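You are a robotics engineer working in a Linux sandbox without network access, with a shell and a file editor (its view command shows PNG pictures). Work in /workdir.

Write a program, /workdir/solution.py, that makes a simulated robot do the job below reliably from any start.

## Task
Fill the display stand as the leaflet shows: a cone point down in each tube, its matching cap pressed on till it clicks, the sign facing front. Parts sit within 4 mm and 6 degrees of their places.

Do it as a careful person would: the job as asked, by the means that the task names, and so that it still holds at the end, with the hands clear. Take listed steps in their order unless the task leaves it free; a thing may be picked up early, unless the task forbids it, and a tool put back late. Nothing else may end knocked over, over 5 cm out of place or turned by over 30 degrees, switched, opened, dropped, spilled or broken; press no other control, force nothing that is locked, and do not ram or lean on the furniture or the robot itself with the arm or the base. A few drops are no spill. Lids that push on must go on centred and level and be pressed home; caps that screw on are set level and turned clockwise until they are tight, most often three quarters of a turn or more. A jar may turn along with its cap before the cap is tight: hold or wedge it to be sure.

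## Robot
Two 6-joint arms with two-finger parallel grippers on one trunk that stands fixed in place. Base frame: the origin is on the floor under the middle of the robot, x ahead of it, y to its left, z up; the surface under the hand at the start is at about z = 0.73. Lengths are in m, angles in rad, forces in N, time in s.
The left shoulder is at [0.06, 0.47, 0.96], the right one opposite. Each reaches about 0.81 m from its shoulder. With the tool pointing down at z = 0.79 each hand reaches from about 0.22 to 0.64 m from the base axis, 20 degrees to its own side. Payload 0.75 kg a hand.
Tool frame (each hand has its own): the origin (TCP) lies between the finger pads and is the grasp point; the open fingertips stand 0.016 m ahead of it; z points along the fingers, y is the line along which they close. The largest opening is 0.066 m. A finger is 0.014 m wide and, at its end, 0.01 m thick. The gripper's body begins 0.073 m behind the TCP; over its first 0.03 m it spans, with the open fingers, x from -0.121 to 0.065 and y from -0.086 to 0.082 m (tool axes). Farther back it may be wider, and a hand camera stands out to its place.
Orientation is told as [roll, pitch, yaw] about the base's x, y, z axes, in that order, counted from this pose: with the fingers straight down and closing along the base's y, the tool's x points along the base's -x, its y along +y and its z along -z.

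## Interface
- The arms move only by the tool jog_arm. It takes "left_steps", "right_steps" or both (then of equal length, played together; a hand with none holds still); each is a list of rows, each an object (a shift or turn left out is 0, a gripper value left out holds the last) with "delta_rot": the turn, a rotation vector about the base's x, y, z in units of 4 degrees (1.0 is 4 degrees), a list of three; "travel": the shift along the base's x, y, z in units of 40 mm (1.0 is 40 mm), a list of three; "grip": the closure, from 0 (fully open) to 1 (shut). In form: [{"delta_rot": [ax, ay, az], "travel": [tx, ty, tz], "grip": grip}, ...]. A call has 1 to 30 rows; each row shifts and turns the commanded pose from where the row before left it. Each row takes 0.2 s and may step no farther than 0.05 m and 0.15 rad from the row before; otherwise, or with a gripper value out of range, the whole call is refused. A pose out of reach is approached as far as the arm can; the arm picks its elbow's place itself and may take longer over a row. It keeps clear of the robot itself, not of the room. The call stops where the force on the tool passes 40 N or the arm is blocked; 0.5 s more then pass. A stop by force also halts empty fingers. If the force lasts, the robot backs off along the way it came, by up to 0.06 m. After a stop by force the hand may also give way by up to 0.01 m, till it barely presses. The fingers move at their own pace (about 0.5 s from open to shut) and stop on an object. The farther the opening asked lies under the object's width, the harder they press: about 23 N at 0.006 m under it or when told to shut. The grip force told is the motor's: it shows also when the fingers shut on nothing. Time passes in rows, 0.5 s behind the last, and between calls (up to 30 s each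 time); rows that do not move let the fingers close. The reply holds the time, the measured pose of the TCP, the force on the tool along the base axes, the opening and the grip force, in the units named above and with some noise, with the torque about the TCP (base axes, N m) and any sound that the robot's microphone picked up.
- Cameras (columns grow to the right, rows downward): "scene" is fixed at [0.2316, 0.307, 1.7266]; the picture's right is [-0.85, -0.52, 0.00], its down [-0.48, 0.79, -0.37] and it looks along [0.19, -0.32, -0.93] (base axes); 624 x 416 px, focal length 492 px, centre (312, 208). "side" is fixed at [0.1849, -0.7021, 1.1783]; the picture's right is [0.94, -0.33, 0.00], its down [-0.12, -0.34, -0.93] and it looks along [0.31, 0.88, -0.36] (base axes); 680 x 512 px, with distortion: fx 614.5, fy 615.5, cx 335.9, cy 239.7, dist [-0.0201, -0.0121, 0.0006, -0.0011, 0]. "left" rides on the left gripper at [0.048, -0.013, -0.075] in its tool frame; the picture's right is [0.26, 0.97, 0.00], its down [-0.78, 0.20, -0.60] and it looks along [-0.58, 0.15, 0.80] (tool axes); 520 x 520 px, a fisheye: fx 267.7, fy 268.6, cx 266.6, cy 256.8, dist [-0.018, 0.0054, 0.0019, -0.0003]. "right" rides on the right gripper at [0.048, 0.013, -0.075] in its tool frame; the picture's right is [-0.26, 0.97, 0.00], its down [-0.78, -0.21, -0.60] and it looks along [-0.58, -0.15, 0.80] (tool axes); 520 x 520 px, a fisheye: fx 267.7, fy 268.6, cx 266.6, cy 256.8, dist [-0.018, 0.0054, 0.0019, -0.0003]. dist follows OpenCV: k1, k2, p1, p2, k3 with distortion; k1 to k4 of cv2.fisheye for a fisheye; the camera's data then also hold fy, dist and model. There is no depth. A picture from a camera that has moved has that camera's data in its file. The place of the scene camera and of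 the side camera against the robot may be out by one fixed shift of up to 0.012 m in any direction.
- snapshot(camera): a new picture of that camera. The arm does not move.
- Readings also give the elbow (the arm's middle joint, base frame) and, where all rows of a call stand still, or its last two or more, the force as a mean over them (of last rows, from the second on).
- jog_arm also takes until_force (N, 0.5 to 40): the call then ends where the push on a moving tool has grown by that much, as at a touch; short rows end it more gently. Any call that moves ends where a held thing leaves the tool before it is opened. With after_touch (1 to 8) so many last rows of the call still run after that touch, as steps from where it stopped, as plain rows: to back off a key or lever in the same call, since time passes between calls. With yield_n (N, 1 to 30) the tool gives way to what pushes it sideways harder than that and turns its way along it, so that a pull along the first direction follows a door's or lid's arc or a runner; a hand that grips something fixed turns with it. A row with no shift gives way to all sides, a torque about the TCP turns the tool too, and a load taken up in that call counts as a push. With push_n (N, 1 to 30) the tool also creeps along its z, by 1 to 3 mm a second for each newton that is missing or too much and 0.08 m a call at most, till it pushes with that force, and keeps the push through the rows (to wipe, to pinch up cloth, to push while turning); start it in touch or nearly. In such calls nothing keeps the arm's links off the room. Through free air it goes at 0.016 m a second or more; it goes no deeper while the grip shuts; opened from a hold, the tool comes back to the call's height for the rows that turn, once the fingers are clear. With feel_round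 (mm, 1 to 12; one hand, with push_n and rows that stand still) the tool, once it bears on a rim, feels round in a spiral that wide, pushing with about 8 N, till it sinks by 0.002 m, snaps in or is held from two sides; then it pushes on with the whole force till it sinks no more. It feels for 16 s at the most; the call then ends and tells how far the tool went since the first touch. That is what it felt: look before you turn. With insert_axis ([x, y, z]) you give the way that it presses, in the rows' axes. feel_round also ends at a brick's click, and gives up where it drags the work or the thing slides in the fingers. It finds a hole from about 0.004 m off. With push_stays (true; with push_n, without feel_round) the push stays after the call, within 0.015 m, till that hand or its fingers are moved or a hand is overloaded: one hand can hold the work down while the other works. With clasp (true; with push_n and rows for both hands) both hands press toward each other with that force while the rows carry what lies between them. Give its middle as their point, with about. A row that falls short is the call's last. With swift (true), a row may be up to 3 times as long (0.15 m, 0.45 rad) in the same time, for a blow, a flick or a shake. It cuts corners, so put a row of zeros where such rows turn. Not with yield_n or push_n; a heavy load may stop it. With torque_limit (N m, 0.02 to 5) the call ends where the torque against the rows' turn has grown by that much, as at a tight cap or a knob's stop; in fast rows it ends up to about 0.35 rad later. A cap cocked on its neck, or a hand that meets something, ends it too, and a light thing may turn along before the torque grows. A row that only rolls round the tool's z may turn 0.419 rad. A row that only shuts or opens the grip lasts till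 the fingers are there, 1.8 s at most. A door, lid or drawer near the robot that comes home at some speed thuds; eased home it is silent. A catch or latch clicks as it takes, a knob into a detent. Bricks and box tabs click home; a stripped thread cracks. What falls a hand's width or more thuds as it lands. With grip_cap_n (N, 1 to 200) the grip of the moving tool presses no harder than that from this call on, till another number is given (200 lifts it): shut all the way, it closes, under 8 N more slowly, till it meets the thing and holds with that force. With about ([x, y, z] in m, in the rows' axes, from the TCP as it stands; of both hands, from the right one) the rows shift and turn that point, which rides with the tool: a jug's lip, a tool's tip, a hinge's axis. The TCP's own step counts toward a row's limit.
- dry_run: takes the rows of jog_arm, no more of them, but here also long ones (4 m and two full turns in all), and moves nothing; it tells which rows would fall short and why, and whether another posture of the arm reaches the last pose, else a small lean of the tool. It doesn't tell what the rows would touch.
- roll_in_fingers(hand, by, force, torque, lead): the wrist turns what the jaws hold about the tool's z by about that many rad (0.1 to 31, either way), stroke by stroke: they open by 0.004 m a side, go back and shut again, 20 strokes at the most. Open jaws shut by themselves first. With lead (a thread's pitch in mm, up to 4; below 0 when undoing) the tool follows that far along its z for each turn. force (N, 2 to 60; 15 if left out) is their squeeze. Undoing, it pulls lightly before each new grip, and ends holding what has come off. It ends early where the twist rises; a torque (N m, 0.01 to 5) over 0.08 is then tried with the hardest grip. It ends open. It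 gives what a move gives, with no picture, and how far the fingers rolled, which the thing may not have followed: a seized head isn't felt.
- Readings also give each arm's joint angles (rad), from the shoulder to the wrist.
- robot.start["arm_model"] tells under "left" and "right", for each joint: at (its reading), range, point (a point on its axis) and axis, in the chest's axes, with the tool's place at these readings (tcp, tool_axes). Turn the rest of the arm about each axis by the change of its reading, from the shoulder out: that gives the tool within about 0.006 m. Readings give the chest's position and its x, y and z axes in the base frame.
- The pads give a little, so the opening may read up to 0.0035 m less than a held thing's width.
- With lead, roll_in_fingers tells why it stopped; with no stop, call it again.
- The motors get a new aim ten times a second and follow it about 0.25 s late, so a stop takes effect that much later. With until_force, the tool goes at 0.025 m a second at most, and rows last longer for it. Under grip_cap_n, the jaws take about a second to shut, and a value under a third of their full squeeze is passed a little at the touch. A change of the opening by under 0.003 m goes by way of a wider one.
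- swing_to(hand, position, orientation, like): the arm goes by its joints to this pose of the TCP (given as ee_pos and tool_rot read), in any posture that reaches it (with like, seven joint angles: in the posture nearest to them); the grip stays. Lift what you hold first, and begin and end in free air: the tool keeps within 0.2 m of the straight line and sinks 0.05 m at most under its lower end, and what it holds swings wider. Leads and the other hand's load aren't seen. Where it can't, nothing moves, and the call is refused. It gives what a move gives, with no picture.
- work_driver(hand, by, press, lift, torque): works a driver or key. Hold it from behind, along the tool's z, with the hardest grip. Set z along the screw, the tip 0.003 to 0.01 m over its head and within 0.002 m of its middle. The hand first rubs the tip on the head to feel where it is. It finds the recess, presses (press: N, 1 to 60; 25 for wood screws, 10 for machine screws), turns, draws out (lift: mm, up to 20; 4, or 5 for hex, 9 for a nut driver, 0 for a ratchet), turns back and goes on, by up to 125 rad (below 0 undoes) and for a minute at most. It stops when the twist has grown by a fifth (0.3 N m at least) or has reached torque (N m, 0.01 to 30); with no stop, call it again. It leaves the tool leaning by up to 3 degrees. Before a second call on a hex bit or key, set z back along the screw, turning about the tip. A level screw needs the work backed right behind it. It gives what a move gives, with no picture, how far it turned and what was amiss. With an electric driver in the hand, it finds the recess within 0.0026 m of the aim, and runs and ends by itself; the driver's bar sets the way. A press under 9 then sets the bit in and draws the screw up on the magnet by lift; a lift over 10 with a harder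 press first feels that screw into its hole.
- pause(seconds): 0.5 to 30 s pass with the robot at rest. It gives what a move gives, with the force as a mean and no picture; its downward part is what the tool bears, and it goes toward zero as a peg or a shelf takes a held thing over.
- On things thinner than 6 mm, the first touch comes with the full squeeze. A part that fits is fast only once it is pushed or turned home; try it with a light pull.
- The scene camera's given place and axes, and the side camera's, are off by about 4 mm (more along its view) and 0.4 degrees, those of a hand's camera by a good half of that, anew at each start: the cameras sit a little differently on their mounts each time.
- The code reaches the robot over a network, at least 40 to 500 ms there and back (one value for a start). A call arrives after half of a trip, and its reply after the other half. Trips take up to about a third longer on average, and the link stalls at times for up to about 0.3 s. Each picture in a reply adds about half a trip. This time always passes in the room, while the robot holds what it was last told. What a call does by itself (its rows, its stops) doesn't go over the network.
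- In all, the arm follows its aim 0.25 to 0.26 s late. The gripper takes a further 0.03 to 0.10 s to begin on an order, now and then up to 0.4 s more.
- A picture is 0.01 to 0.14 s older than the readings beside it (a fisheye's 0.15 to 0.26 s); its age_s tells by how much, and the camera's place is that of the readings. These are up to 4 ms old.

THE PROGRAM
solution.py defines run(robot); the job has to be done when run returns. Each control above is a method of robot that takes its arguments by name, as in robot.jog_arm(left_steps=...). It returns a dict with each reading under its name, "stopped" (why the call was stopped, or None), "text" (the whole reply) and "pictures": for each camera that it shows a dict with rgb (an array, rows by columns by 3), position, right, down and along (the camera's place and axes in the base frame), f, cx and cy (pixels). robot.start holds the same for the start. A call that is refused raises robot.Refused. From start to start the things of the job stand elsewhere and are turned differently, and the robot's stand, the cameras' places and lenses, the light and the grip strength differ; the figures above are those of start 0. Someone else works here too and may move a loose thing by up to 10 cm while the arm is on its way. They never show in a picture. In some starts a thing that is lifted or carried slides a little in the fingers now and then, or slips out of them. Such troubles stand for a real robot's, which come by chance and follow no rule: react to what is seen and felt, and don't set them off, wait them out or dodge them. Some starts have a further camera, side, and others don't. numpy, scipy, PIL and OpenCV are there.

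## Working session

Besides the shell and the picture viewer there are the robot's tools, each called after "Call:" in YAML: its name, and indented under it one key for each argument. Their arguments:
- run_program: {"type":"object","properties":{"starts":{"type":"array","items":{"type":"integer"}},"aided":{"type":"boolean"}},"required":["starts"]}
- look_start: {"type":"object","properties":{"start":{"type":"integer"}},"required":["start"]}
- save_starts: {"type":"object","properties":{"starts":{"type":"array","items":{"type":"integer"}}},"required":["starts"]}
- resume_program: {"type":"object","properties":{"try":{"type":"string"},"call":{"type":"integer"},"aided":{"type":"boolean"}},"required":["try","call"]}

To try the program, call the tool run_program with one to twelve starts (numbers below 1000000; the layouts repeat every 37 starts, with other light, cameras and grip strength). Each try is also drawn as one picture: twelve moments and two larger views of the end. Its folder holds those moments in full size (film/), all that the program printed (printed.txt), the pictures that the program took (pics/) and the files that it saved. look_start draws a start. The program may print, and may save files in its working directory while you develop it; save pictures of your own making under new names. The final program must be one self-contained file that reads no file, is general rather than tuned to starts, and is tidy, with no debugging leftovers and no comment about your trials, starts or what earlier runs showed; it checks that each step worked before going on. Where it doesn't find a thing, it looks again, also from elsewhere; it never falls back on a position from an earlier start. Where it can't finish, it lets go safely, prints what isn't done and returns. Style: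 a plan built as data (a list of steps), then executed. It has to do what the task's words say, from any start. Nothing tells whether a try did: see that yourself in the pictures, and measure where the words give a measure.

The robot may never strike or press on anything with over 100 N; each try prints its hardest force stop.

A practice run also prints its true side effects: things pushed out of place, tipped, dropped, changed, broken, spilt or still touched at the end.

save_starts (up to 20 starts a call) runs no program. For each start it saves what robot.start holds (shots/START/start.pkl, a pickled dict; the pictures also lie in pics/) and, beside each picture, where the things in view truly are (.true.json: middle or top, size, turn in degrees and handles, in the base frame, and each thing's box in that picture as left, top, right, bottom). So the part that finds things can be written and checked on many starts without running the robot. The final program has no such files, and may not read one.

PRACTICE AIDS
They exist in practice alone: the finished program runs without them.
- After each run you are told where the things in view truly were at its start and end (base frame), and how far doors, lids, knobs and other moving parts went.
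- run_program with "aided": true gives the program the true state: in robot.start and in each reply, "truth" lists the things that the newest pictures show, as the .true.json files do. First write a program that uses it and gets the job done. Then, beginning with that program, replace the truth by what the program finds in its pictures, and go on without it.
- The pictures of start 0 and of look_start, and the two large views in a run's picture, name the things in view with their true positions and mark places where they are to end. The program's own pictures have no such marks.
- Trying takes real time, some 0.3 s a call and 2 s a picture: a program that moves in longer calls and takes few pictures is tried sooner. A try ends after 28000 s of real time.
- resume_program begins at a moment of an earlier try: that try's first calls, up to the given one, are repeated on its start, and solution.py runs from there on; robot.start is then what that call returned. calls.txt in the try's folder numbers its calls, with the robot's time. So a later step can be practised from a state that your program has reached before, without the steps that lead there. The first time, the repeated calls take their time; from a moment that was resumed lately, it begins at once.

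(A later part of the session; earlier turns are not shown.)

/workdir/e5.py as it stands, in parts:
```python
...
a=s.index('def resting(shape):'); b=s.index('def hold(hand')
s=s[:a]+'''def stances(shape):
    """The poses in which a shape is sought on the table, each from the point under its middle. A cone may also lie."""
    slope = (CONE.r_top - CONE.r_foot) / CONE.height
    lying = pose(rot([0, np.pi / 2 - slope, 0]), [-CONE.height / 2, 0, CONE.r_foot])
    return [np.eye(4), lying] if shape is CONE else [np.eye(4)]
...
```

Call:
run_program:
  starts: [400,401,402,403,404,405,406,407,408,409,410,411]

```text
start 400: the program ran to its end; ended at 799 s after 356 calls; force stops 0; side effects: none; picture: runs/032_start400/film.png
truly, at the start (base frame, m): display stand middle [0.45, -0.014, 0.758], turned -120.0 degrees; clear tube middle [0.529, 0.297, 0.795], turned -89.0 degrees; brown cone middle [0.567, -0.151, 0.792], turned -89.0 degrees; clear tube middle [0.53, 0.251, 0.795], turned -89.0 degrees; white cone middle [0.477, -0.152, 0.792], turned -89.0 degrees; clear tube middle [0.531, 0.205, 0.795], turned -89.0 degrees; pink cone middle [0.522, -0.152, 0.792], turned -89.0 degrees; clear tube middle [0.575, 0.297, 0.795], turned -89.0 degrees; brown cone middle [0.567, -0.189, 0.792], turned -89.0 degrees; clear tube middle [0.576, 0.251, 0.795], turned -89.0 degrees; white cone middle [0.477, -0.19, 0.792], turned -89.0 degrees; clear tube middle [0.577, 0.206, 0.795], turned -89.0 degrees; pink cone middle [0.522, -0.19, 0.792], turned -89.0 degrees; sign middle [0.544, -0.31, 0.757], turned -123.0 degrees; brown cap middle [0.483, 0.135, 0.738], turned -86.0 degrees; white cap middle [0.349, 0.175, 0.738], turned 29.0 degrees
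truly, at the end (base frame, m): display stand middle [0.45, -0.014, 0.758], turned -120.0 degrees; clear tube middle [0.416, -0.046, 0.797], turned -85.0 degrees; brown cone middle [0.504, 0.009, 0.816], turned -48.0 degrees; clear tube middle [0.463, 0.032, 0.797], turned -93.0 degrees; white cone middle [0.48, -0.031, 0.816], turned -72.0 degrees; clear tube middle [0.457, -0.071, 0.816], turned -155.0 degrees; pink cone middle [0.456, -0.071, 0.817], turned -70.0 degrees; clear tube middle [0.439, -0.007, 0.797], turned -96.0 degrees; brown cone middle [0.462, 0.032, 0.796], turned -120.0 degrees; clear tube middle [0.481, -0.031, 0.816], turned -85.0 degrees; white cone middle [0.439, -0.007, 0.796], turned -85.0 degrees; clear tube middle [0.504, 0.008, 0.816], turned -144.0 degrees; pink cone middle [0.415, -0.046, 0.797], turned -94.0 degrees; sign middle [0.407, 0.01, 0.757], turned -120.0 degrees; brown cap middle [0.463, 0.032, 0.853], turned -98.0 degrees; white cap middle [0.439, -0.007, 0.853], turned -30.0 degrees
done

start 401: the program ran to its end; ended at 772 s after 390 calls; force stops 0; side effects: none; picture: runs/032_start401/film.png
truly, at the start (base frame, m): display stand middle [0.454, 0.025, 0.758], turned 69.0 degrees; clear tube middle [0.543, 0.274, 0.795], turned -86.0 degrees; brown cone middle [0.456, -0.167, 0.792], turned -113.0 degrees; clear tube middle [0.546, 0.228, 0.795], turned -86.0 degrees; white cone middle [0.373, -0.132, 0.792], turned -113.0 degrees; clear tube middle [0.549, 0.182, 0.795], turned -86.0 degrees; pink cone middle [0.415, -0.15, 0.792], turned -113.0 degrees; clear tube middle [0.589, 0.277, 0.795], turned -86.0 degrees; brown cone middle [0.442, -0.202, 0.792], turned -113.0 degrees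; clear tube middle [0.592, 0.231, 0.795], turned -86.0 degrees; white cone middle [0.359, -0.167, 0.792], turned -113.0 degrees; clear tube middle [0.595, 0.185, 0.795], turned -86.0 degrees; pink cone middle [0.4, -0.185, 0.792], turned -113.0 degrees; sign middle [0.452, -0.332, 0.757], turned -123.0 degrees; brown cap middle [0.369, 0.163, 0.738], turned 72.0 degrees; white cap middle [0.316, 0.182, 0.738], turned -71.0 degrees
truly, at the end (base frame, m): display stand middle [0.454, 0.026, 0.758], turned 69.0 degrees; clear tube middle [0.449, -0.022, 0.797], turned -102.0 degrees; brown cone middle [0.448, -0.021, 0.797], turned -135.0 degrees; clear tube middle [0.465, 0.022, 0.797], turned -87.0 degrees; white cone middle [0.419, 0.039, 0.817], turned -151.0 degrees; clear tube middle [0.482, 0.065, 0.797], turned -99.0 degrees; pink cone middle [0.436, 0.082, 0.817], turned -159.0 degrees; clear tube middle [0.405, -0.004, 0.816], turned -100.0 degrees; brown cone middle [0.404, -0.006, 0.817], turned -100.0 degrees; clear tube middle [0.421, 0.039, 0.816], turned -97.0 degrees; white cone middle [0.464, 0.021, 0.796], turned -148.0 degrees; clear tube middle [0.438, 0.081, 0.816], turned -99.0 degrees; pink cone middle [0.48, 0.063, 0.797], turned -130.0 degrees; sign middle [0.501, 0.009, 0.757], turned 69.0 degrees; brown cap middle [0.449, -0.022, 0.853], turned 4.0 degrees; white cap middle [0.421, 0.039, 0.873], turned -99.0 degrees
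done

start 402: the program ran to its end; ended at 802 s after 378 calls; force stops 0; side effects: none; picture: runs/032_start402/film.png
truly, at the start (base frame, m): display stand middle [0.437, 0.058, 0.758], turned 92.0 degrees; clear tube middle [0.432, 0.316, 0.795], turned -60.0 degrees; brown cone middle [0.409, -0.088, 0.792], turned -95.0 degrees; clear tube middle [0.455, 0.276, 0.795], turned -60.0 degrees; white cone middle [0.32, -0.08, 0.792], turned -95.0 degrees; clear tube middle [0.478, 0.237, 0.795], turned -60.0 degrees; pink cone middle [0.365, -0.084, 0.792], turned -95.0 degrees; clear tube middle [0.472, 0.339, 0.795], turned -60.0 degrees; brown cone middle [0.406, -0.126, 0.792], turned -95.0 degrees; clear tube middle [0.495, 0.299, 0.795], turned -60.0 degrees; white cone middle [0.316, -0.118, 0.792], turned -95.0 degrees; clear tube middle [0.518, 0.26, 0.795], turned -60.0 degrees; pink cone middle [0.361, -0.122, 0.792], turned -95.0 degrees; sign middle [0.37, -0.308, 0.757], turned -100.0 degrees; brown cap middle [0.273, 0.171, 0.738], turned -76.0 degrees; white cap middle [0.365, 0.312, 0.738], turned -107.0 degrees
truly, at the end (base frame, m): display stand middle [0.437, 0.058, 0.758], turned 92.0 degrees; clear tube middle [0.402, 0.011, 0.816], turned -89.0 degrees; brown cone middle [0.45, 0.014, 0.797], turned -112.0 degrees; clear tube middle [0.4, 0.103, 0.816], turned -99.0 degrees; white cone middle [0.449, 0.06, 0.797], turned -76.0 degrees; clear tube middle [0.45, 0.012, 0.797], turned -89.0 degrees; pink cone middle [0.447, 0.104, 0.796], turned -28.0 degrees; clear tube middle [0.448, 0.105, 0.797], turned -87.0 degrees; brown cone middle [0.402, 0.01, 0.816], turned -47.0 degrees; clear tube middle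 [0.402, 0.057, 0.816], turned -100.0 degrees; white cone middle [0.402, 0.058, 0.816], turned -91.0 degrees; clear tube middle [0.45, 0.059, 0.797], turned -88.0 degrees; pink cone middle [0.4, 0.104, 0.816], turned -82.0 degrees; sign middle [0.486, 0.059, 0.757], turned 92.0 degrees; brown cap middle [0.402, 0.011, 0.873], turned -81.0 degrees; white cap middle [0.45, 0.059, 0.853], turned -147.0 degrees
done

start 403: the program ran to its end; ended at 696 s after 352 calls; force stops 0; side effects: none; picture: runs/032_start403/film.png
truly, at the start (base frame, m): display stand middle [0.364, 0.044, 0.758], turned -69.0 degrees; clear tube middle [0.463, 0.346, 0.795], turned -85.0 degrees; brown cone middle [0.446, -0.091, 0.792], turned -78.0 degrees; clear tube middle [0.467, 0.3, 0.795], turned -85.0 degrees; white cone middle [0.358, -0.11, 0.792], turned -78.0 degrees; clear tube middle [0.471, 0.254, 0.795], turned -85.0 degrees; pink cone middle [0.402, -0.101, 0.792], turned -78.0 degrees; clear tube middle [0.509, 0.35, 0.795], turned -85.0 degrees; brown cone middle [0.454, -0.128, 0.792], turned -78.0 degrees; clear tube middle [0.513, 0.304, 0.795], turned -85.0 degrees; white cone middle [0.366, -0.147, 0.792], turned -78.0 degrees; clear tube middle [0.517, 0.258, 0.795], turned -85.0 degrees; pink cone middle [0.41, -0.138, 0.792], turned -78.0 degrees; sign middle [0.478, -0.256, 0.757], turned -58.0 degrees; brown cap middle [0.275, 0.18, 0.738], turned 167.0 degrees; white cap middle [0.271, 0.337, 0.738], turned -114.0 degrees
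truly, at the end (base frame, m): display stand middle [0.364, 0.044, 0.758], turned -69.0 degrees; clear tube middle [0.369, -0.003, 0.797], turned -105.0 degrees; brown cone middle [0.38, 0.099, 0.817], turned -15.0 degrees; clear tube middle [0.353, 0.041, 0.797], turned -105.0 degrees; white cone middle [0.351, 0.042, 0.797], turned -94.0 degrees; clear tube middle [0.337, 0.083, 0.797], turned -117.0 degrees; pink cone middle [0.413, 0.014, 0.817], turned -44.0 degrees; clear tube middle [0.415, 0.014, 0.816], turned -104.0 degrees; brown cone middle [0.34, 0.083, 0.797], turned -58.0 degrees; clear tube middle [0.398, 0.057, 0.816], turned -92.0 degrees; white cone middle [0.396, 0.057, 0.817], turned -32.0 degrees; clear tube middle [0.381, 0.1, 0.816], turned -106.0 degrees; pink cone middle [0.369, -0.001, 0.796], turned -81.0 degrees; sign middle [0.319, 0.028, 0.757], turned -69.0 degrees; brown cap middle [0.337, 0.083, 0.853], turned -130.0 degrees; white cap middle [0.398, 0.057, 0.873], turned -136.0 degrees
done

start 404: the program ran to its end; ended at 842 s after 382 calls; force stops 0; side effects: none; picture: runs/032_start404/film.png
truly, at the start (base frame, m): display stand middle [0.38, 0.075, 0.758], turned -120.0 degrees; clear tube middle [0.449, 0.388, 0.795], turned -83.0 degrees; brown cone middle [0.416, -0.068, 0.792], turned -89.0 degrees; clear tube middle [0.454, 0.343, 0.795], turned -83.0 degrees; white cone middle [0.326, -0.07, 0.792], turned -89.0 degrees; clear tube middle [0.46, 0.297, 0.795], turned -83.0 degrees; pink cone middle [0.371, -0.069, 0.792], turned -89.0 degrees; clear tube middle [0.494, 0.394, 0.795], turned -83.0 degrees; brown cone middle [0.417, -0.106, 0.792], turned -89.0 degrees; clear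 tube middle [0.5, 0.348, 0.795], turned -83.0 degrees; white cone middle [0.327, -0.108, 0.792], turned -89.0 degrees; clear tube middle [0.506, 0.303, 0.795], turned -83.0 degrees; pink cone middle [0.372, -0.107, 0.792], turned -89.0 degrees; sign middle [0.406, -0.209, 0.757], turned -121.0 degrees; brown cap middle [0.208, 0.212, 0.738], turned -113.0 degrees; white cap middle [0.389, 0.31, 0.738], turned -89.0 degrees
truly, at the end (base frame, m): display stand middle [0.38, 0.075, 0.758], turned -120.0 degrees; clear tube middle [0.347, 0.041, 0.797], turned -104.0 degrees; brown cone middle [0.435, 0.098, 0.816], turned -122.0 degrees; clear tube middle [0.37, 0.081, 0.797], turned -117.0 degrees; white cone middle [0.372, 0.08, 0.797], turned -95.0 degrees; clear tube middle [0.393, 0.121, 0.797], turned -96.0 degrees; pink cone middle [0.347, 0.041, 0.796], turned -94.0 degrees; clear tube middle [0.412, 0.057, 0.816], turned -108.0 degrees; brown cone middle [0.392, 0.121, 0.797], turned -122.0 degrees; clear tube middle [0.434, 0.097, 0.816], turned -96.0 degrees; white cone middle [0.413, 0.056, 0.816], turned -83.0 degrees; clear tube middle [0.389, 0.017, 0.816], turned -96.0 degrees; pink cone middle [0.39, 0.018, 0.816], turned -83.0 degrees; sign middle [0.339, 0.099, 0.757], turned -120.0 degrees; brown cap middle [0.434, 0.097, 0.873], turned 32.0 degrees; white cap middle [0.37, 0.081, 0.853], turned -137.0 degrees
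press a pink cap on tube 3: the pink cap is not where it was
done

start 405: the program ran to its end; ended at 808 s after 365 calls; force stops 0; side effects: none; picture: runs/032_start405/film.png
truly, at the start (base frame, m): display stand middle [0.455, 0.039, 0.758], turned -4.0 degrees; clear tube middle [0.601, 0.302, 0.795], turned -77.0 degrees; brown cone middle [0.54, -0.091, 0.792], turned -89.0 degrees; clear tube middle [0.611, 0.257, 0.795], turned -77.0 degrees; white cone middle [0.45, -0.093, 0.792], turned -89.0 degrees; clear tube middle [0.621, 0.212, 0.795], turned -77.0 degrees; pink cone middle [0.495, -0.092, 0.792], turned -89.0 degrees; clear tube middle [0.646, 0.312, 0.795], turned -77.0 degrees; brown cone middle [0.541, -0.129, 0.792], turned -89.0 degrees; clear tube middle [0.656, 0.267, 0.795], turned -77.0 degrees; white cone middle [0.451, -0.131, 0.792], turned -89.0 degrees; clear tube middle [0.666, 0.222, 0.795], turned -77.0 degrees; pink cone middle [0.496, -0.13, 0.792], turned -89.0 degrees; sign middle [0.485, -0.305, 0.757], turned -101.0 degrees; brown cap middle [0.521, 0.245, 0.738], turned -84.0 degrees; white cap middle [0.534, 0.29, 0.738], turned -69.0 degrees
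truly, at the end (base frame, m): display stand middle [0.455, 0.039, 0.758], turned -4.0 degrees; clear tube middle [0.5, 0.024, 0.797], turned -87.0 degrees; brown cone middle [0.409, 0.078, 0.817], turned -97.0 degrees; clear tube middle [0.454, 0.027, 0.797], turned -100.0 degrees; white cone middle [0.453, 0.025, 0.797], turned -110.0 degrees; clear tube middle [0.503, 0.071, 0.816], turned -88.0 degrees; pink cone middle [0.503, 0.07, 0.816], turned -138.0 degrees; clear tube middle [0.408, 0.03, 0.797], turned -122.0 degrees; brown cone middle [0.407, 0.029, 0.796], turned -76.0 degrees; clear tube middle [0.456, 0.074, 0.816], turned -124.0 degrees; white cone middle [0.456, 0.074, 0.816], turned -123.0 degrees; clear tube middle [0.411, 0.078, 0.816], turned -123.0 degrees; pink cone middle [0.498, 0.024, 0.796], turned -117.0 degrees; sign middle [0.451, -0.009, 0.757], turned -4.0 degrees; brown cap middle [0.408, 0.03, 0.853], turned -102.0 degrees; white cap middle [0.454, 0.027, 0.853], turned -97.0 degrees
done

start 406: the program ran to its end; ended at 889 s after 398 calls; force stops 0; side effects: none; picture: runs/032_start406/film.png
truly, at the start (base frame, m): display stand middle [0.48, 0.086, 0.758], turned 35.0 degrees; clear tube middle [0.511, 0.335, 0.795], turned -63.0 degrees; brown cone middle [0.401, -0.06, 0.792], turned -66.0 degrees; clear tube middle [0.532, 0.294, 0.795], turned -63.0 degrees; white cone middle [0.319, -0.097, 0.792], turned -66.0 degrees; clear tube middle [0.553, 0.253, 0.795], turned -63.0 degrees; pink cone middle [0.36, -0.079, 0.792], turned -66.0 degrees; clear tube middle [0.552, 0.356, 0.795], turned -63.0 degrees; brown cone middle [0.416, -0.095, 0.792], turned -66.0 degrees; clear tube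 middle [0.573, 0.315, 0.795], turned -63.0 degrees; white cone middle [0.334, -0.132, 0.792], turned -66.0 degrees; clear tube middle [0.594, 0.275, 0.795], turned -63.0 degrees; pink cone middle [0.375, -0.113, 0.792], turned -66.0 degrees; sign middle [0.528, -0.179, 0.757], turned -97.0 degrees; brown cap middle [0.297, 0.134, 0.738], turned 151.0 degrees; white cap middle [0.292, 0.325, 0.738], turned -105.0 degrees
truly, at the end (base frame, m): display stand middle [0.48, 0.086, 0.758], turned 35.0 degrees; clear tube middle [0.524, 0.103, 0.797], turned -84.0 degrees; brown cone middle [0.451, 0.051, 0.796], turned -73.0 degrees; clear tube middle [0.45, 0.05, 0.797], turned -97.0 degrees; white cone middle [0.488, 0.078, 0.797], turned -47.0 degrees; clear tube middle [0.46, 0.115, 0.816], turned -96.0 degrees; pink cone middle [0.525, 0.103, 0.796], turned -57.0 degrees; clear tube middle [0.488, 0.076, 0.797], turned -96.0 degrees; brown cone middle [0.421, 0.089, 0.816], turned -13.0 degrees; clear tube middle [0.497, 0.142, 0.816], turned -84.0 degrees; white cone middle [0.459, 0.114, 0.816], turned -60.0 degrees; clear tube middle [0.421, 0.089, 0.816], turned -85.0 degrees; pink cone middle [0.498, 0.144, 0.817], turned -52.0 degrees; sign middle [0.509, 0.047, 0.757], turned 35.0 degrees; brown cap middle [0.45, 0.05, 0.853], turned 162.0 degrees; white cap middle [0.46, 0.115, 0.873], turned -118.0 degrees
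press a pink cap on tube 3: the pink cap is not where it was
done

start 407: the program ran to its end; ended at 887 s after 415 calls; force stops 0; side effects: none; picture: runs/032_start407/film.png
truly, at the start (base frame, m): display stand middle [0.431, 0.054, 0.758], turned -172.0 degrees; clear tube middle [0.58, 0.376, 0.795], turned -113.0 degrees; brown cone middle [0.45, -0.069, 0.792], turned -61.0 degrees; clear tube middle [0.562, 0.333, 0.795], turned -113.0 degrees; white cone middle [0.371, -0.112, 0.792], turned -61.0 degrees; clear tube middle [0.545, 0.291, 0.795], turned -113.0 degrees; pink cone middle [0.411, -0.09, 0.792], turned -61.0 degrees; clear tube middle [0.622, 0.358, 0.795], turned -113.0 degrees; brown cone middle [0.468, -0.102, 0.792], turned -61.0 degrees; clear tube middle [0.605, 0.316, 0.795], turned -113.0 degrees; white cone middle [0.389, -0.145, 0.792], turned -61.0 degrees; clear tube middle [0.587, 0.273, 0.795], turned -113.0 degrees; pink cone middle [0.429, -0.124, 0.792], turned -61.0 degrees; sign middle [0.624, -0.186, 0.757], turned -123.0 degrees; brown cap middle [0.483, 0.157, 0.738], turned 143.0 degrees; white cap middle [0.47, 0.37, 0.738], turned -109.0 degrees
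truly, at the end (base frame, m): display stand middle [0.431, 0.055, 0.758], turned -172.0 degrees; clear tube middle [0.384, 0.059, 0.797], turned -160.0 degrees; brown cone middle [0.484, 0.026, 0.817], turned -29.0 degrees; clear tube middle [0.429, 0.066, 0.797], turned -168.0 degrees; white cone middle [0.428, 0.067, 0.796], turned -12.0 degrees; clear tube middle [0.475, 0.073, 0.797], turned -173.0 degrees; pink cone middle [0.385, 0.06, 0.797], turned 7.0 degrees; clear tube middle [0.391, 0.012, 0.816], turned -149.0 degrees; brown cone middle [0.475, 0.074, 0.796], turned -113.0 degrees; clear tube middle [0.436, 0.019, 0.816], turned 175.0 degrees; white cone middle [0.436, 0.021, 0.817], turned -16.0 degrees; clear tube middle [0.482, 0.026, 0.816], turned -161.0 degrees; pink cone middle [0.391, 0.014, 0.817], turned -29.0 degrees; sign middle [0.425, 0.103, 0.757], turned -172.0 degrees; brown cap middle [0.475, 0.073, 0.853], turned 152.0 degrees; white cap middle [0.429, 0.066, 0.853], turned -134.0 degrees
done

start 408: the program ran to its end; ended at 750 s after 366 calls; force stops 0; side effects: none; picture: runs/032_start408/film.png
truly, at the start (base frame, m): display stand middle [0.381, 0.033, 0.758], turned 172.0 degrees; clear tube middle [0.438, 0.315, 0.795], turned -81.0 degrees; brown cone middle [0.577, -0.128, 0.792], turned -97.0 degrees; clear tube middle [0.445, 0.269, 0.795], turned -81.0 degrees; white cone middle [0.488, -0.116, 0.792], turned -97.0 degrees; clear tube middle [0.452, 0.224, 0.795], turned -81.0 degrees; pink cone middle [0.532, -0.122, 0.792], turned -97.0 degrees; clear tube middle [0.484, 0.321, 0.795], turned -81.0 degrees; brown cone middle [0.572, -0.166, 0.792], turned -97.0 degrees; clear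 tube middle [0.491, 0.276, 0.795], turned -81.0 degrees; white cone middle [0.483, -0.154, 0.792], turned -97.0 degrees; clear tube middle [0.497, 0.23, 0.795], turned -81.0 degrees; pink cone middle [0.527, -0.16, 0.792], turned -97.0 degrees; sign middle [0.504, -0.279, 0.757], turned -114.0 degrees; brown cap middle [0.307, 0.135, 0.738], turned -66.0 degrees; white cap middle [0.264, 0.235, 0.738], turned -90.0 degrees
truly, at the end (base frame, m): display stand middle [0.38, 0.033, 0.758], turned 171.0 degrees; clear tube middle [0.428, 0.038, 0.797], turned -91.0 degrees; brown cone middle [0.42, -0.008, 0.817], turned -49.0 degrees; clear tube middle [0.383, 0.045, 0.797], turned -104.0 degrees; white cone middle [0.382, 0.046, 0.797], turned -105.0 degrees; clear tube middle [0.337, 0.052, 0.797], turned -104.0 degrees; pink cone middle [0.328, 0.005, 0.817], turned -82.0 degrees; clear tube middle [0.375, -0.003, 0.816], turned -102.0 degrees; brown cone middle [0.428, 0.039, 0.796], turned -116.0 degrees; clear tube middle [0.33, 0.004, 0.816], turned -116.0 degrees; white cone middle [0.375, -0.001, 0.817], turned -79.0 degrees; clear tube middle [0.421, -0.01, 0.816], turned -77.0 degrees; pink cone middle [0.336, 0.052, 0.796], turned -75.0 degrees; sign middle [0.388, 0.081, 0.757], turned 171.0 degrees; brown cap middle [0.428, 0.038, 0.853], turned -74.0 degrees; white cap middle [0.383, 0.045, 0.853], turned -99.0 degrees
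done

start 409: the program ran to its end; ended at 1039 s after 406 calls; force stops 0; side effects: none; picture: runs/032_start409/film.png
truly, at the start (base frame, m): display stand middle [0.544, 0.002, 0.758], turned -89.0 degrees; clear tube middle [0.552, 0.284, 0.795], turned -86.0 degrees; brown cone middle [0.618, -0.122, 0.792], turned -88.0 degrees; clear tube middle [0.555, 0.239, 0.795], turned -86.0 degrees; white cone middle [0.528, -0.126, 0.792], turned -88.0 degrees; clear tube middle [0.559, 0.193, 0.795], turned -86.0 degrees; pink cone middle [0.573, -0.124, 0.792], turned -88.0 degrees; clear tube middle [0.598, 0.288, 0.795], turned -86.0 degrees; brown cone middle [0.62, -0.16, 0.792], turned -88.0 degrees; clear tube middle [0.601, 0.242, 0.795], turned -86.0 degrees; white cone middle [0.53, -0.164, 0.792], turned -88.0 degrees; clear tube middle [0.605, 0.196, 0.795], turned -86.0 degrees; pink cone middle [0.575, -0.162, 0.792], turned -88.0 degrees; sign middle [0.435, -0.271, 0.757], turned -60.0 degrees; brown cap middle [0.377, 0.056, 0.738], turned -24.0 degrees; white cap middle [0.486, 0.317, 0.738], turned -67.0 degrees
truly, at the end (base frame, m): display stand middle [0.544, 0.002, 0.758], turned -89.0 degrees; clear tube middle [0.531, 0.049, 0.797], turned -77.0 degrees; brown cone middle [0.578, 0.05, 0.817], turned -138.0 degrees; clear tube middle [0.58, -0.043, 0.816], turned -170.0 degrees; white cone middle [0.58, 0.004, 0.816], turned -16.0 degrees; clear tube middle [0.532, -0.044, 0.797], turned -172.0 degrees; pink cone middle [0.58, -0.043, 0.816], turned -126.0 degrees; clear tube middle [0.579, 0.049, 0.816], turned -148.0 degrees; brown cone middle [0.531, 0.05, 0.797], turned -102.0 degrees; clear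 tube middle [0.58, 0.003, 0.816], turned -161.0 degrees; white cone middle [0.532, 0.004, 0.797], turned -111.0 degrees; clear tube middle [0.533, 0.002, 0.797], turned -136.0 degrees; pink cone middle [0.531, -0.043, 0.797], turned -86.0 degrees; sign middle [0.496, 0.001, 0.757], turned -89.0 degrees; brown cap middle [0.531, 0.049, 0.853], turned -41.0 degrees; white cap middle [0.533, 0.002, 0.853], turned -156.0 degrees
done

start 410: the program ran to its end; ended at 800 s after 360 calls; force stops 0; side effects: none; picture: runs/032_start410/film.png
truly, at the start (base frame, m): display stand middle [0.343, 0.14, 0.758], turned -57.0 degrees; clear tube middle [0.518, 0.301, 0.795], turned -92.0 degrees; brown cone middle [0.384, -0.03, 0.792], turned -73.0 degrees; clear tube middle [0.517, 0.255, 0.795], turned -92.0 degrees; white cone middle [0.298, -0.055, 0.792], turned -73.0 degrees; clear tube middle [0.515, 0.209, 0.795], turned -92.0 degrees; pink cone middle [0.341, -0.042, 0.792], turned -73.0 degrees; clear tube middle [0.564, 0.3, 0.795], turned -92.0 degrees; brown cone middle [0.395, -0.066, 0.792], turned -73.0 degrees; clear tube middle [0.563, 0.254, 0.795], turned -92.0 degrees; white cone middle [0.309, -0.092, 0.792], turned -73.0 degrees; clear tube middle [0.561, 0.208, 0.795], turned -92.0 degrees; pink cone middle [0.352, -0.079, 0.792], turned -73.0 degrees; sign middle [0.509, -0.208, 0.757], turned -55.0 degrees; brown cap middle [0.312, 0.274, 0.738], turned -90.0 degrees; white cap middle [0.368, 0.402, 0.738], turned -114.0 degrees
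truly, at the end (base frame, m): display stand middle [0.343, 0.141, 0.758], turned -56.0 degrees; clear tube middle [0.359, 0.096, 0.797], turned -92.0 degrees; brown cone middle [0.306, 0.171, 0.797], turned -69.0 degrees; clear tube middle [0.332, 0.134, 0.797], turned -93.0 degrees; white cone middle [0.333, 0.133, 0.796], turned -68.0 degrees; clear tube middle [0.306, 0.173, 0.797], turned -105.0 degrees; pink cone middle [0.358, 0.098, 0.796], turned -65.0 degrees; clear tube middle [0.398, 0.122, 0.816], turned -92.0 degrees; brown cone middle [0.345, 0.199, 0.817], turned -31.0 degrees; clear tube middle [0.373, 0.16, 0.816], turned -91.0 degrees; white cone middle [0.372, 0.16, 0.816], turned -31.0 degrees; clear tube middle [0.347, 0.199, 0.816], turned -121.0 degrees; pink cone middle [0.399, 0.122, 0.816], turned -33.0 degrees; sign middle [0.302, 0.115, 0.757], turned -56.0 degrees; brown cap middle [0.347, 0.199, 0.873], turned -3.0 degrees; white cap middle [0.332, 0.134, 0.853], turned -111.0 degrees
done

start 411: the program ran to its end; ended at 848 s after 379 calls; force stops 0; side effects: none; picture: runs/032_start411/film.png
truly, at the start (base frame, m): display stand middle [0.418, -0.018, 0.758], turned -71.0 degrees; clear tube middle [0.535, 0.223, 0.795], turned -101.0 degrees; brown cone middle [0.54, -0.17, 0.792], turned -89.0 degrees; clear tube middle [0.527, 0.178, 0.795], turned -101.0 degrees; white cone middle [0.45, -0.173, 0.792], turned -89.0 degrees; clear tube middle [0.518, 0.132, 0.795], turned -101.0 degrees; pink cone middle [0.495, -0.171, 0.792], turned -89.0 degrees; clear tube middle [0.581, 0.214, 0.795], turned -101.0 degrees; brown cone middle [0.541, -0.208, 0.792], turned -89.0 degrees; clear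 tube middle [0.572, 0.169, 0.795], turned -101.0 degrees; white cone middle [0.451, -0.211, 0.792], turned -89.0 degrees; clear tube middle [0.563, 0.124, 0.795], turned -101.0 degrees; pink cone middle [0.496, -0.209, 0.792], turned -89.0 degrees; sign middle [0.356, -0.216, 0.757], turned -116.0 degrees; brown cap middle [0.446, 0.113, 0.738], turned -70.0 degrees; white cap middle [0.45, 0.287, 0.738], turned -97.0 degrees
truly, at the end (base frame, m): display stand middle [0.418, -0.017, 0.758], turned -71.0 degrees; clear tube middle [0.422, -0.065, 0.797], turned -95.0 degrees; brown cone middle [0.436, 0.038, 0.816], turned -71.0 degrees; clear tube middle [0.406, -0.021, 0.797], turned -106.0 degrees; white cone middle [0.451, -0.006, 0.817], turned -47.0 degrees; clear tube middle [0.391, 0.023, 0.797], turned -119.0 degrees; pink cone middle [0.465, -0.049, 0.816], turned -67.0 degrees; clear tube middle [0.467, -0.049, 0.816], turned -93.0 degrees; brown cone middle [0.388, 0.022, 0.797], turned -92.0 degrees; clear tube middle [0.452, -0.005, 0.816], turned -107.0 degrees; white cone middle [0.405, -0.022, 0.797], turned -81.0 degrees; clear tube middle [0.437, 0.037, 0.816], turned -119.0 degrees; pink cone middle [0.422, -0.065, 0.796], turned -90.0 degrees; sign middle [0.372, -0.032, 0.757], turned -71.0 degrees; brown cap middle [0.437, 0.037, 0.873], turned -58.0 degrees; white cap middle [0.406, -0.021, 0.853], turned -83.0 degrees
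done
```

```bash
cd /workdir && cp solution.py good_032.py && python endviews.py 032 && cat endviews.py && ls runs/032_start404 runs/032_start404/film
```

```text
import sys,glob,cv2,numpy as np,json
run=sys.argv[1]; tiles=[]
for d in sorted(glob.glob(f'runs/{run}_start*')):
    f=sorted(glob.glob(d+'/film/*.png'))[-1]; im=cv2.imread(f)
    hsv=cv2.cvtColor(im,cv2.COLOR_BGR2HSV)
    m=((hsv[...,0]>45)&(hsv[...,0]<90)&(hsv[...,1]>50)).astype(np.uint8); m=cv2.morphologyEx(m,cv2.MORPH_CLOSE,np.ones((11,11)))
    n,l,st,c=cv2.connectedComponentsWithStats(m); k=1+np.argmax(st[1:,4]); x,y=c[k].astype(int); r=60
    im=cv2.copyMakeBorder(im,r,r,r,r,0); t=cv2.resize(im[y:y+2*r,x:x+2*r],(320,320),interpolation=cv2.INTER_CUBIC)
    cv2.putText(t,d.split('start')[1],(5,20),0,.7,(0,255,255),2); tiles.append(t)
while len(tiles)%4: tiles.append(np.zeros_like(tiles[0]))
cv2.imwrite('v/end.png',np.vstack([np.hstack(tiles[i:i+4]) for i in range(0,len(tiles),4)]))
runs/032_start404:
calls.txt
film
film.png
pics
printed.txt
solution.py

runs/032_start404/film:
00_0s.png
01_40s.png
02_87s.png
03_113s.png
04_143s.png
05_205s.png
06_256s.png
07_357s.png
08_452s.png
09_566s.png
10_787s.png
11_842s.png
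```

View /workdir/v/end.png

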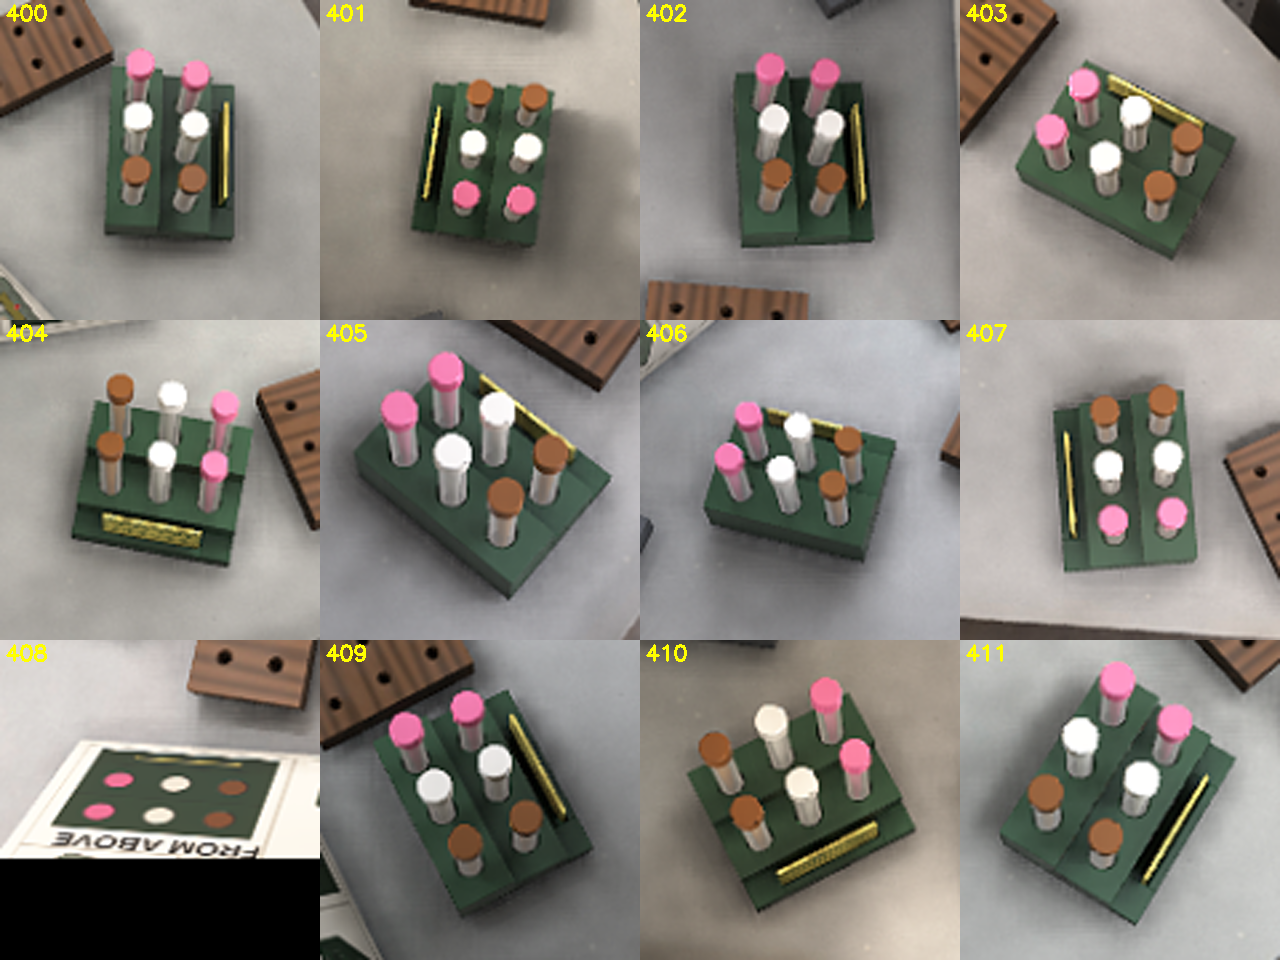

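View /workdir/runs/032_start404/film.png

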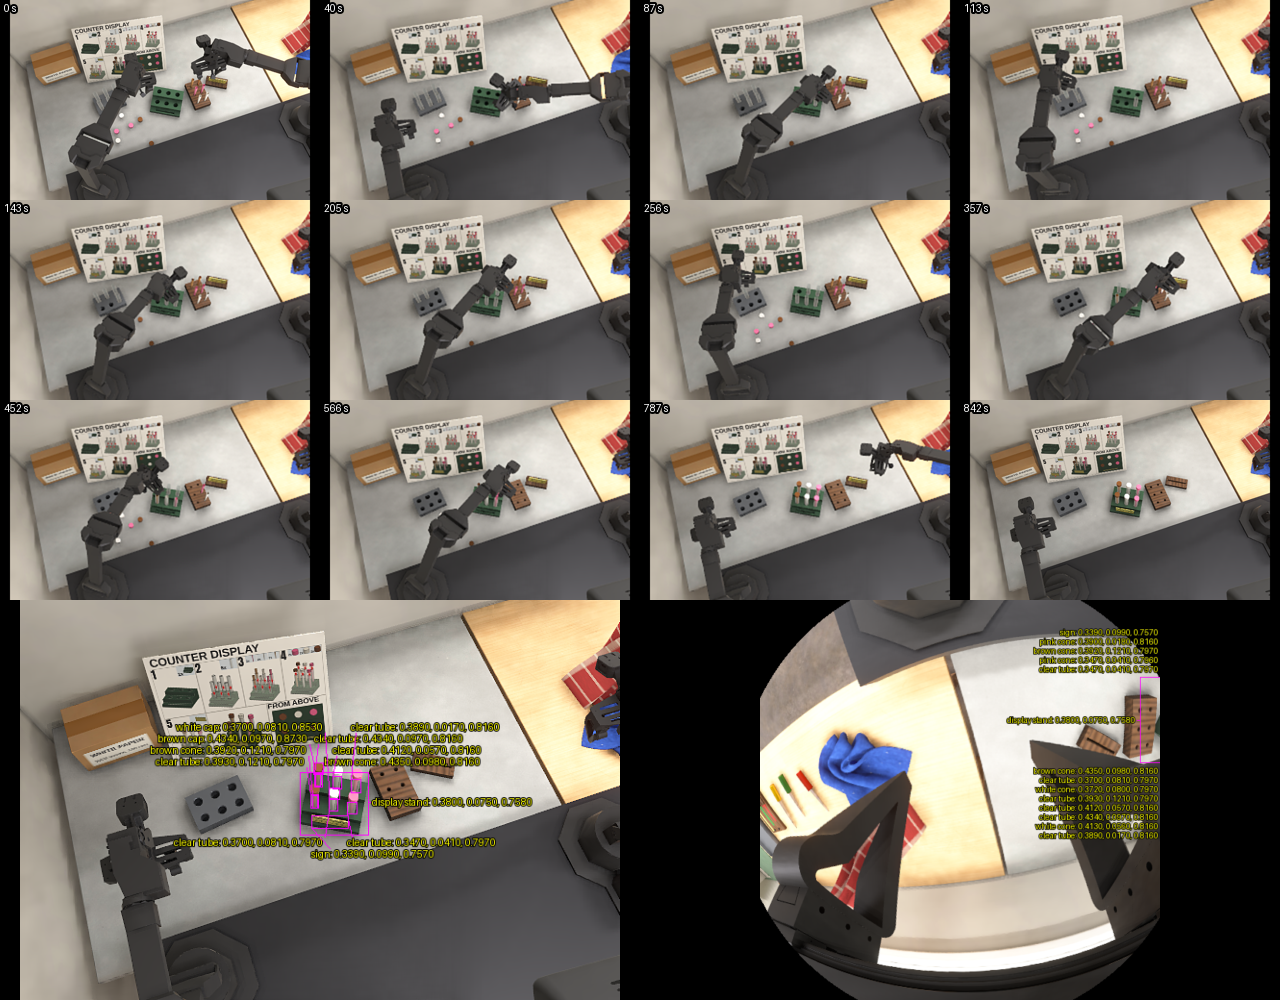

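```bash
cd /workdir && ls runs/032_start408/film && python - <<'E'
import cv2,glob
f=sorted(glob.glob('runs/032_start408/film/*.png'))[-1]
im=cv2.imread(f); cv2.imwrite('v/a.png',cv2.resize(im,None,fx=2,fy=2,interpolation=cv2.INTER_CUBIC))
E
```

```text
00_0s.png
01_38s.png
02_64s.png
03_105s.png
04_137s.png
05_175s.png
06_221s.png
07_280s.png
08_352s.png
09_483s.png
10_598s.png
11_750s.png
```

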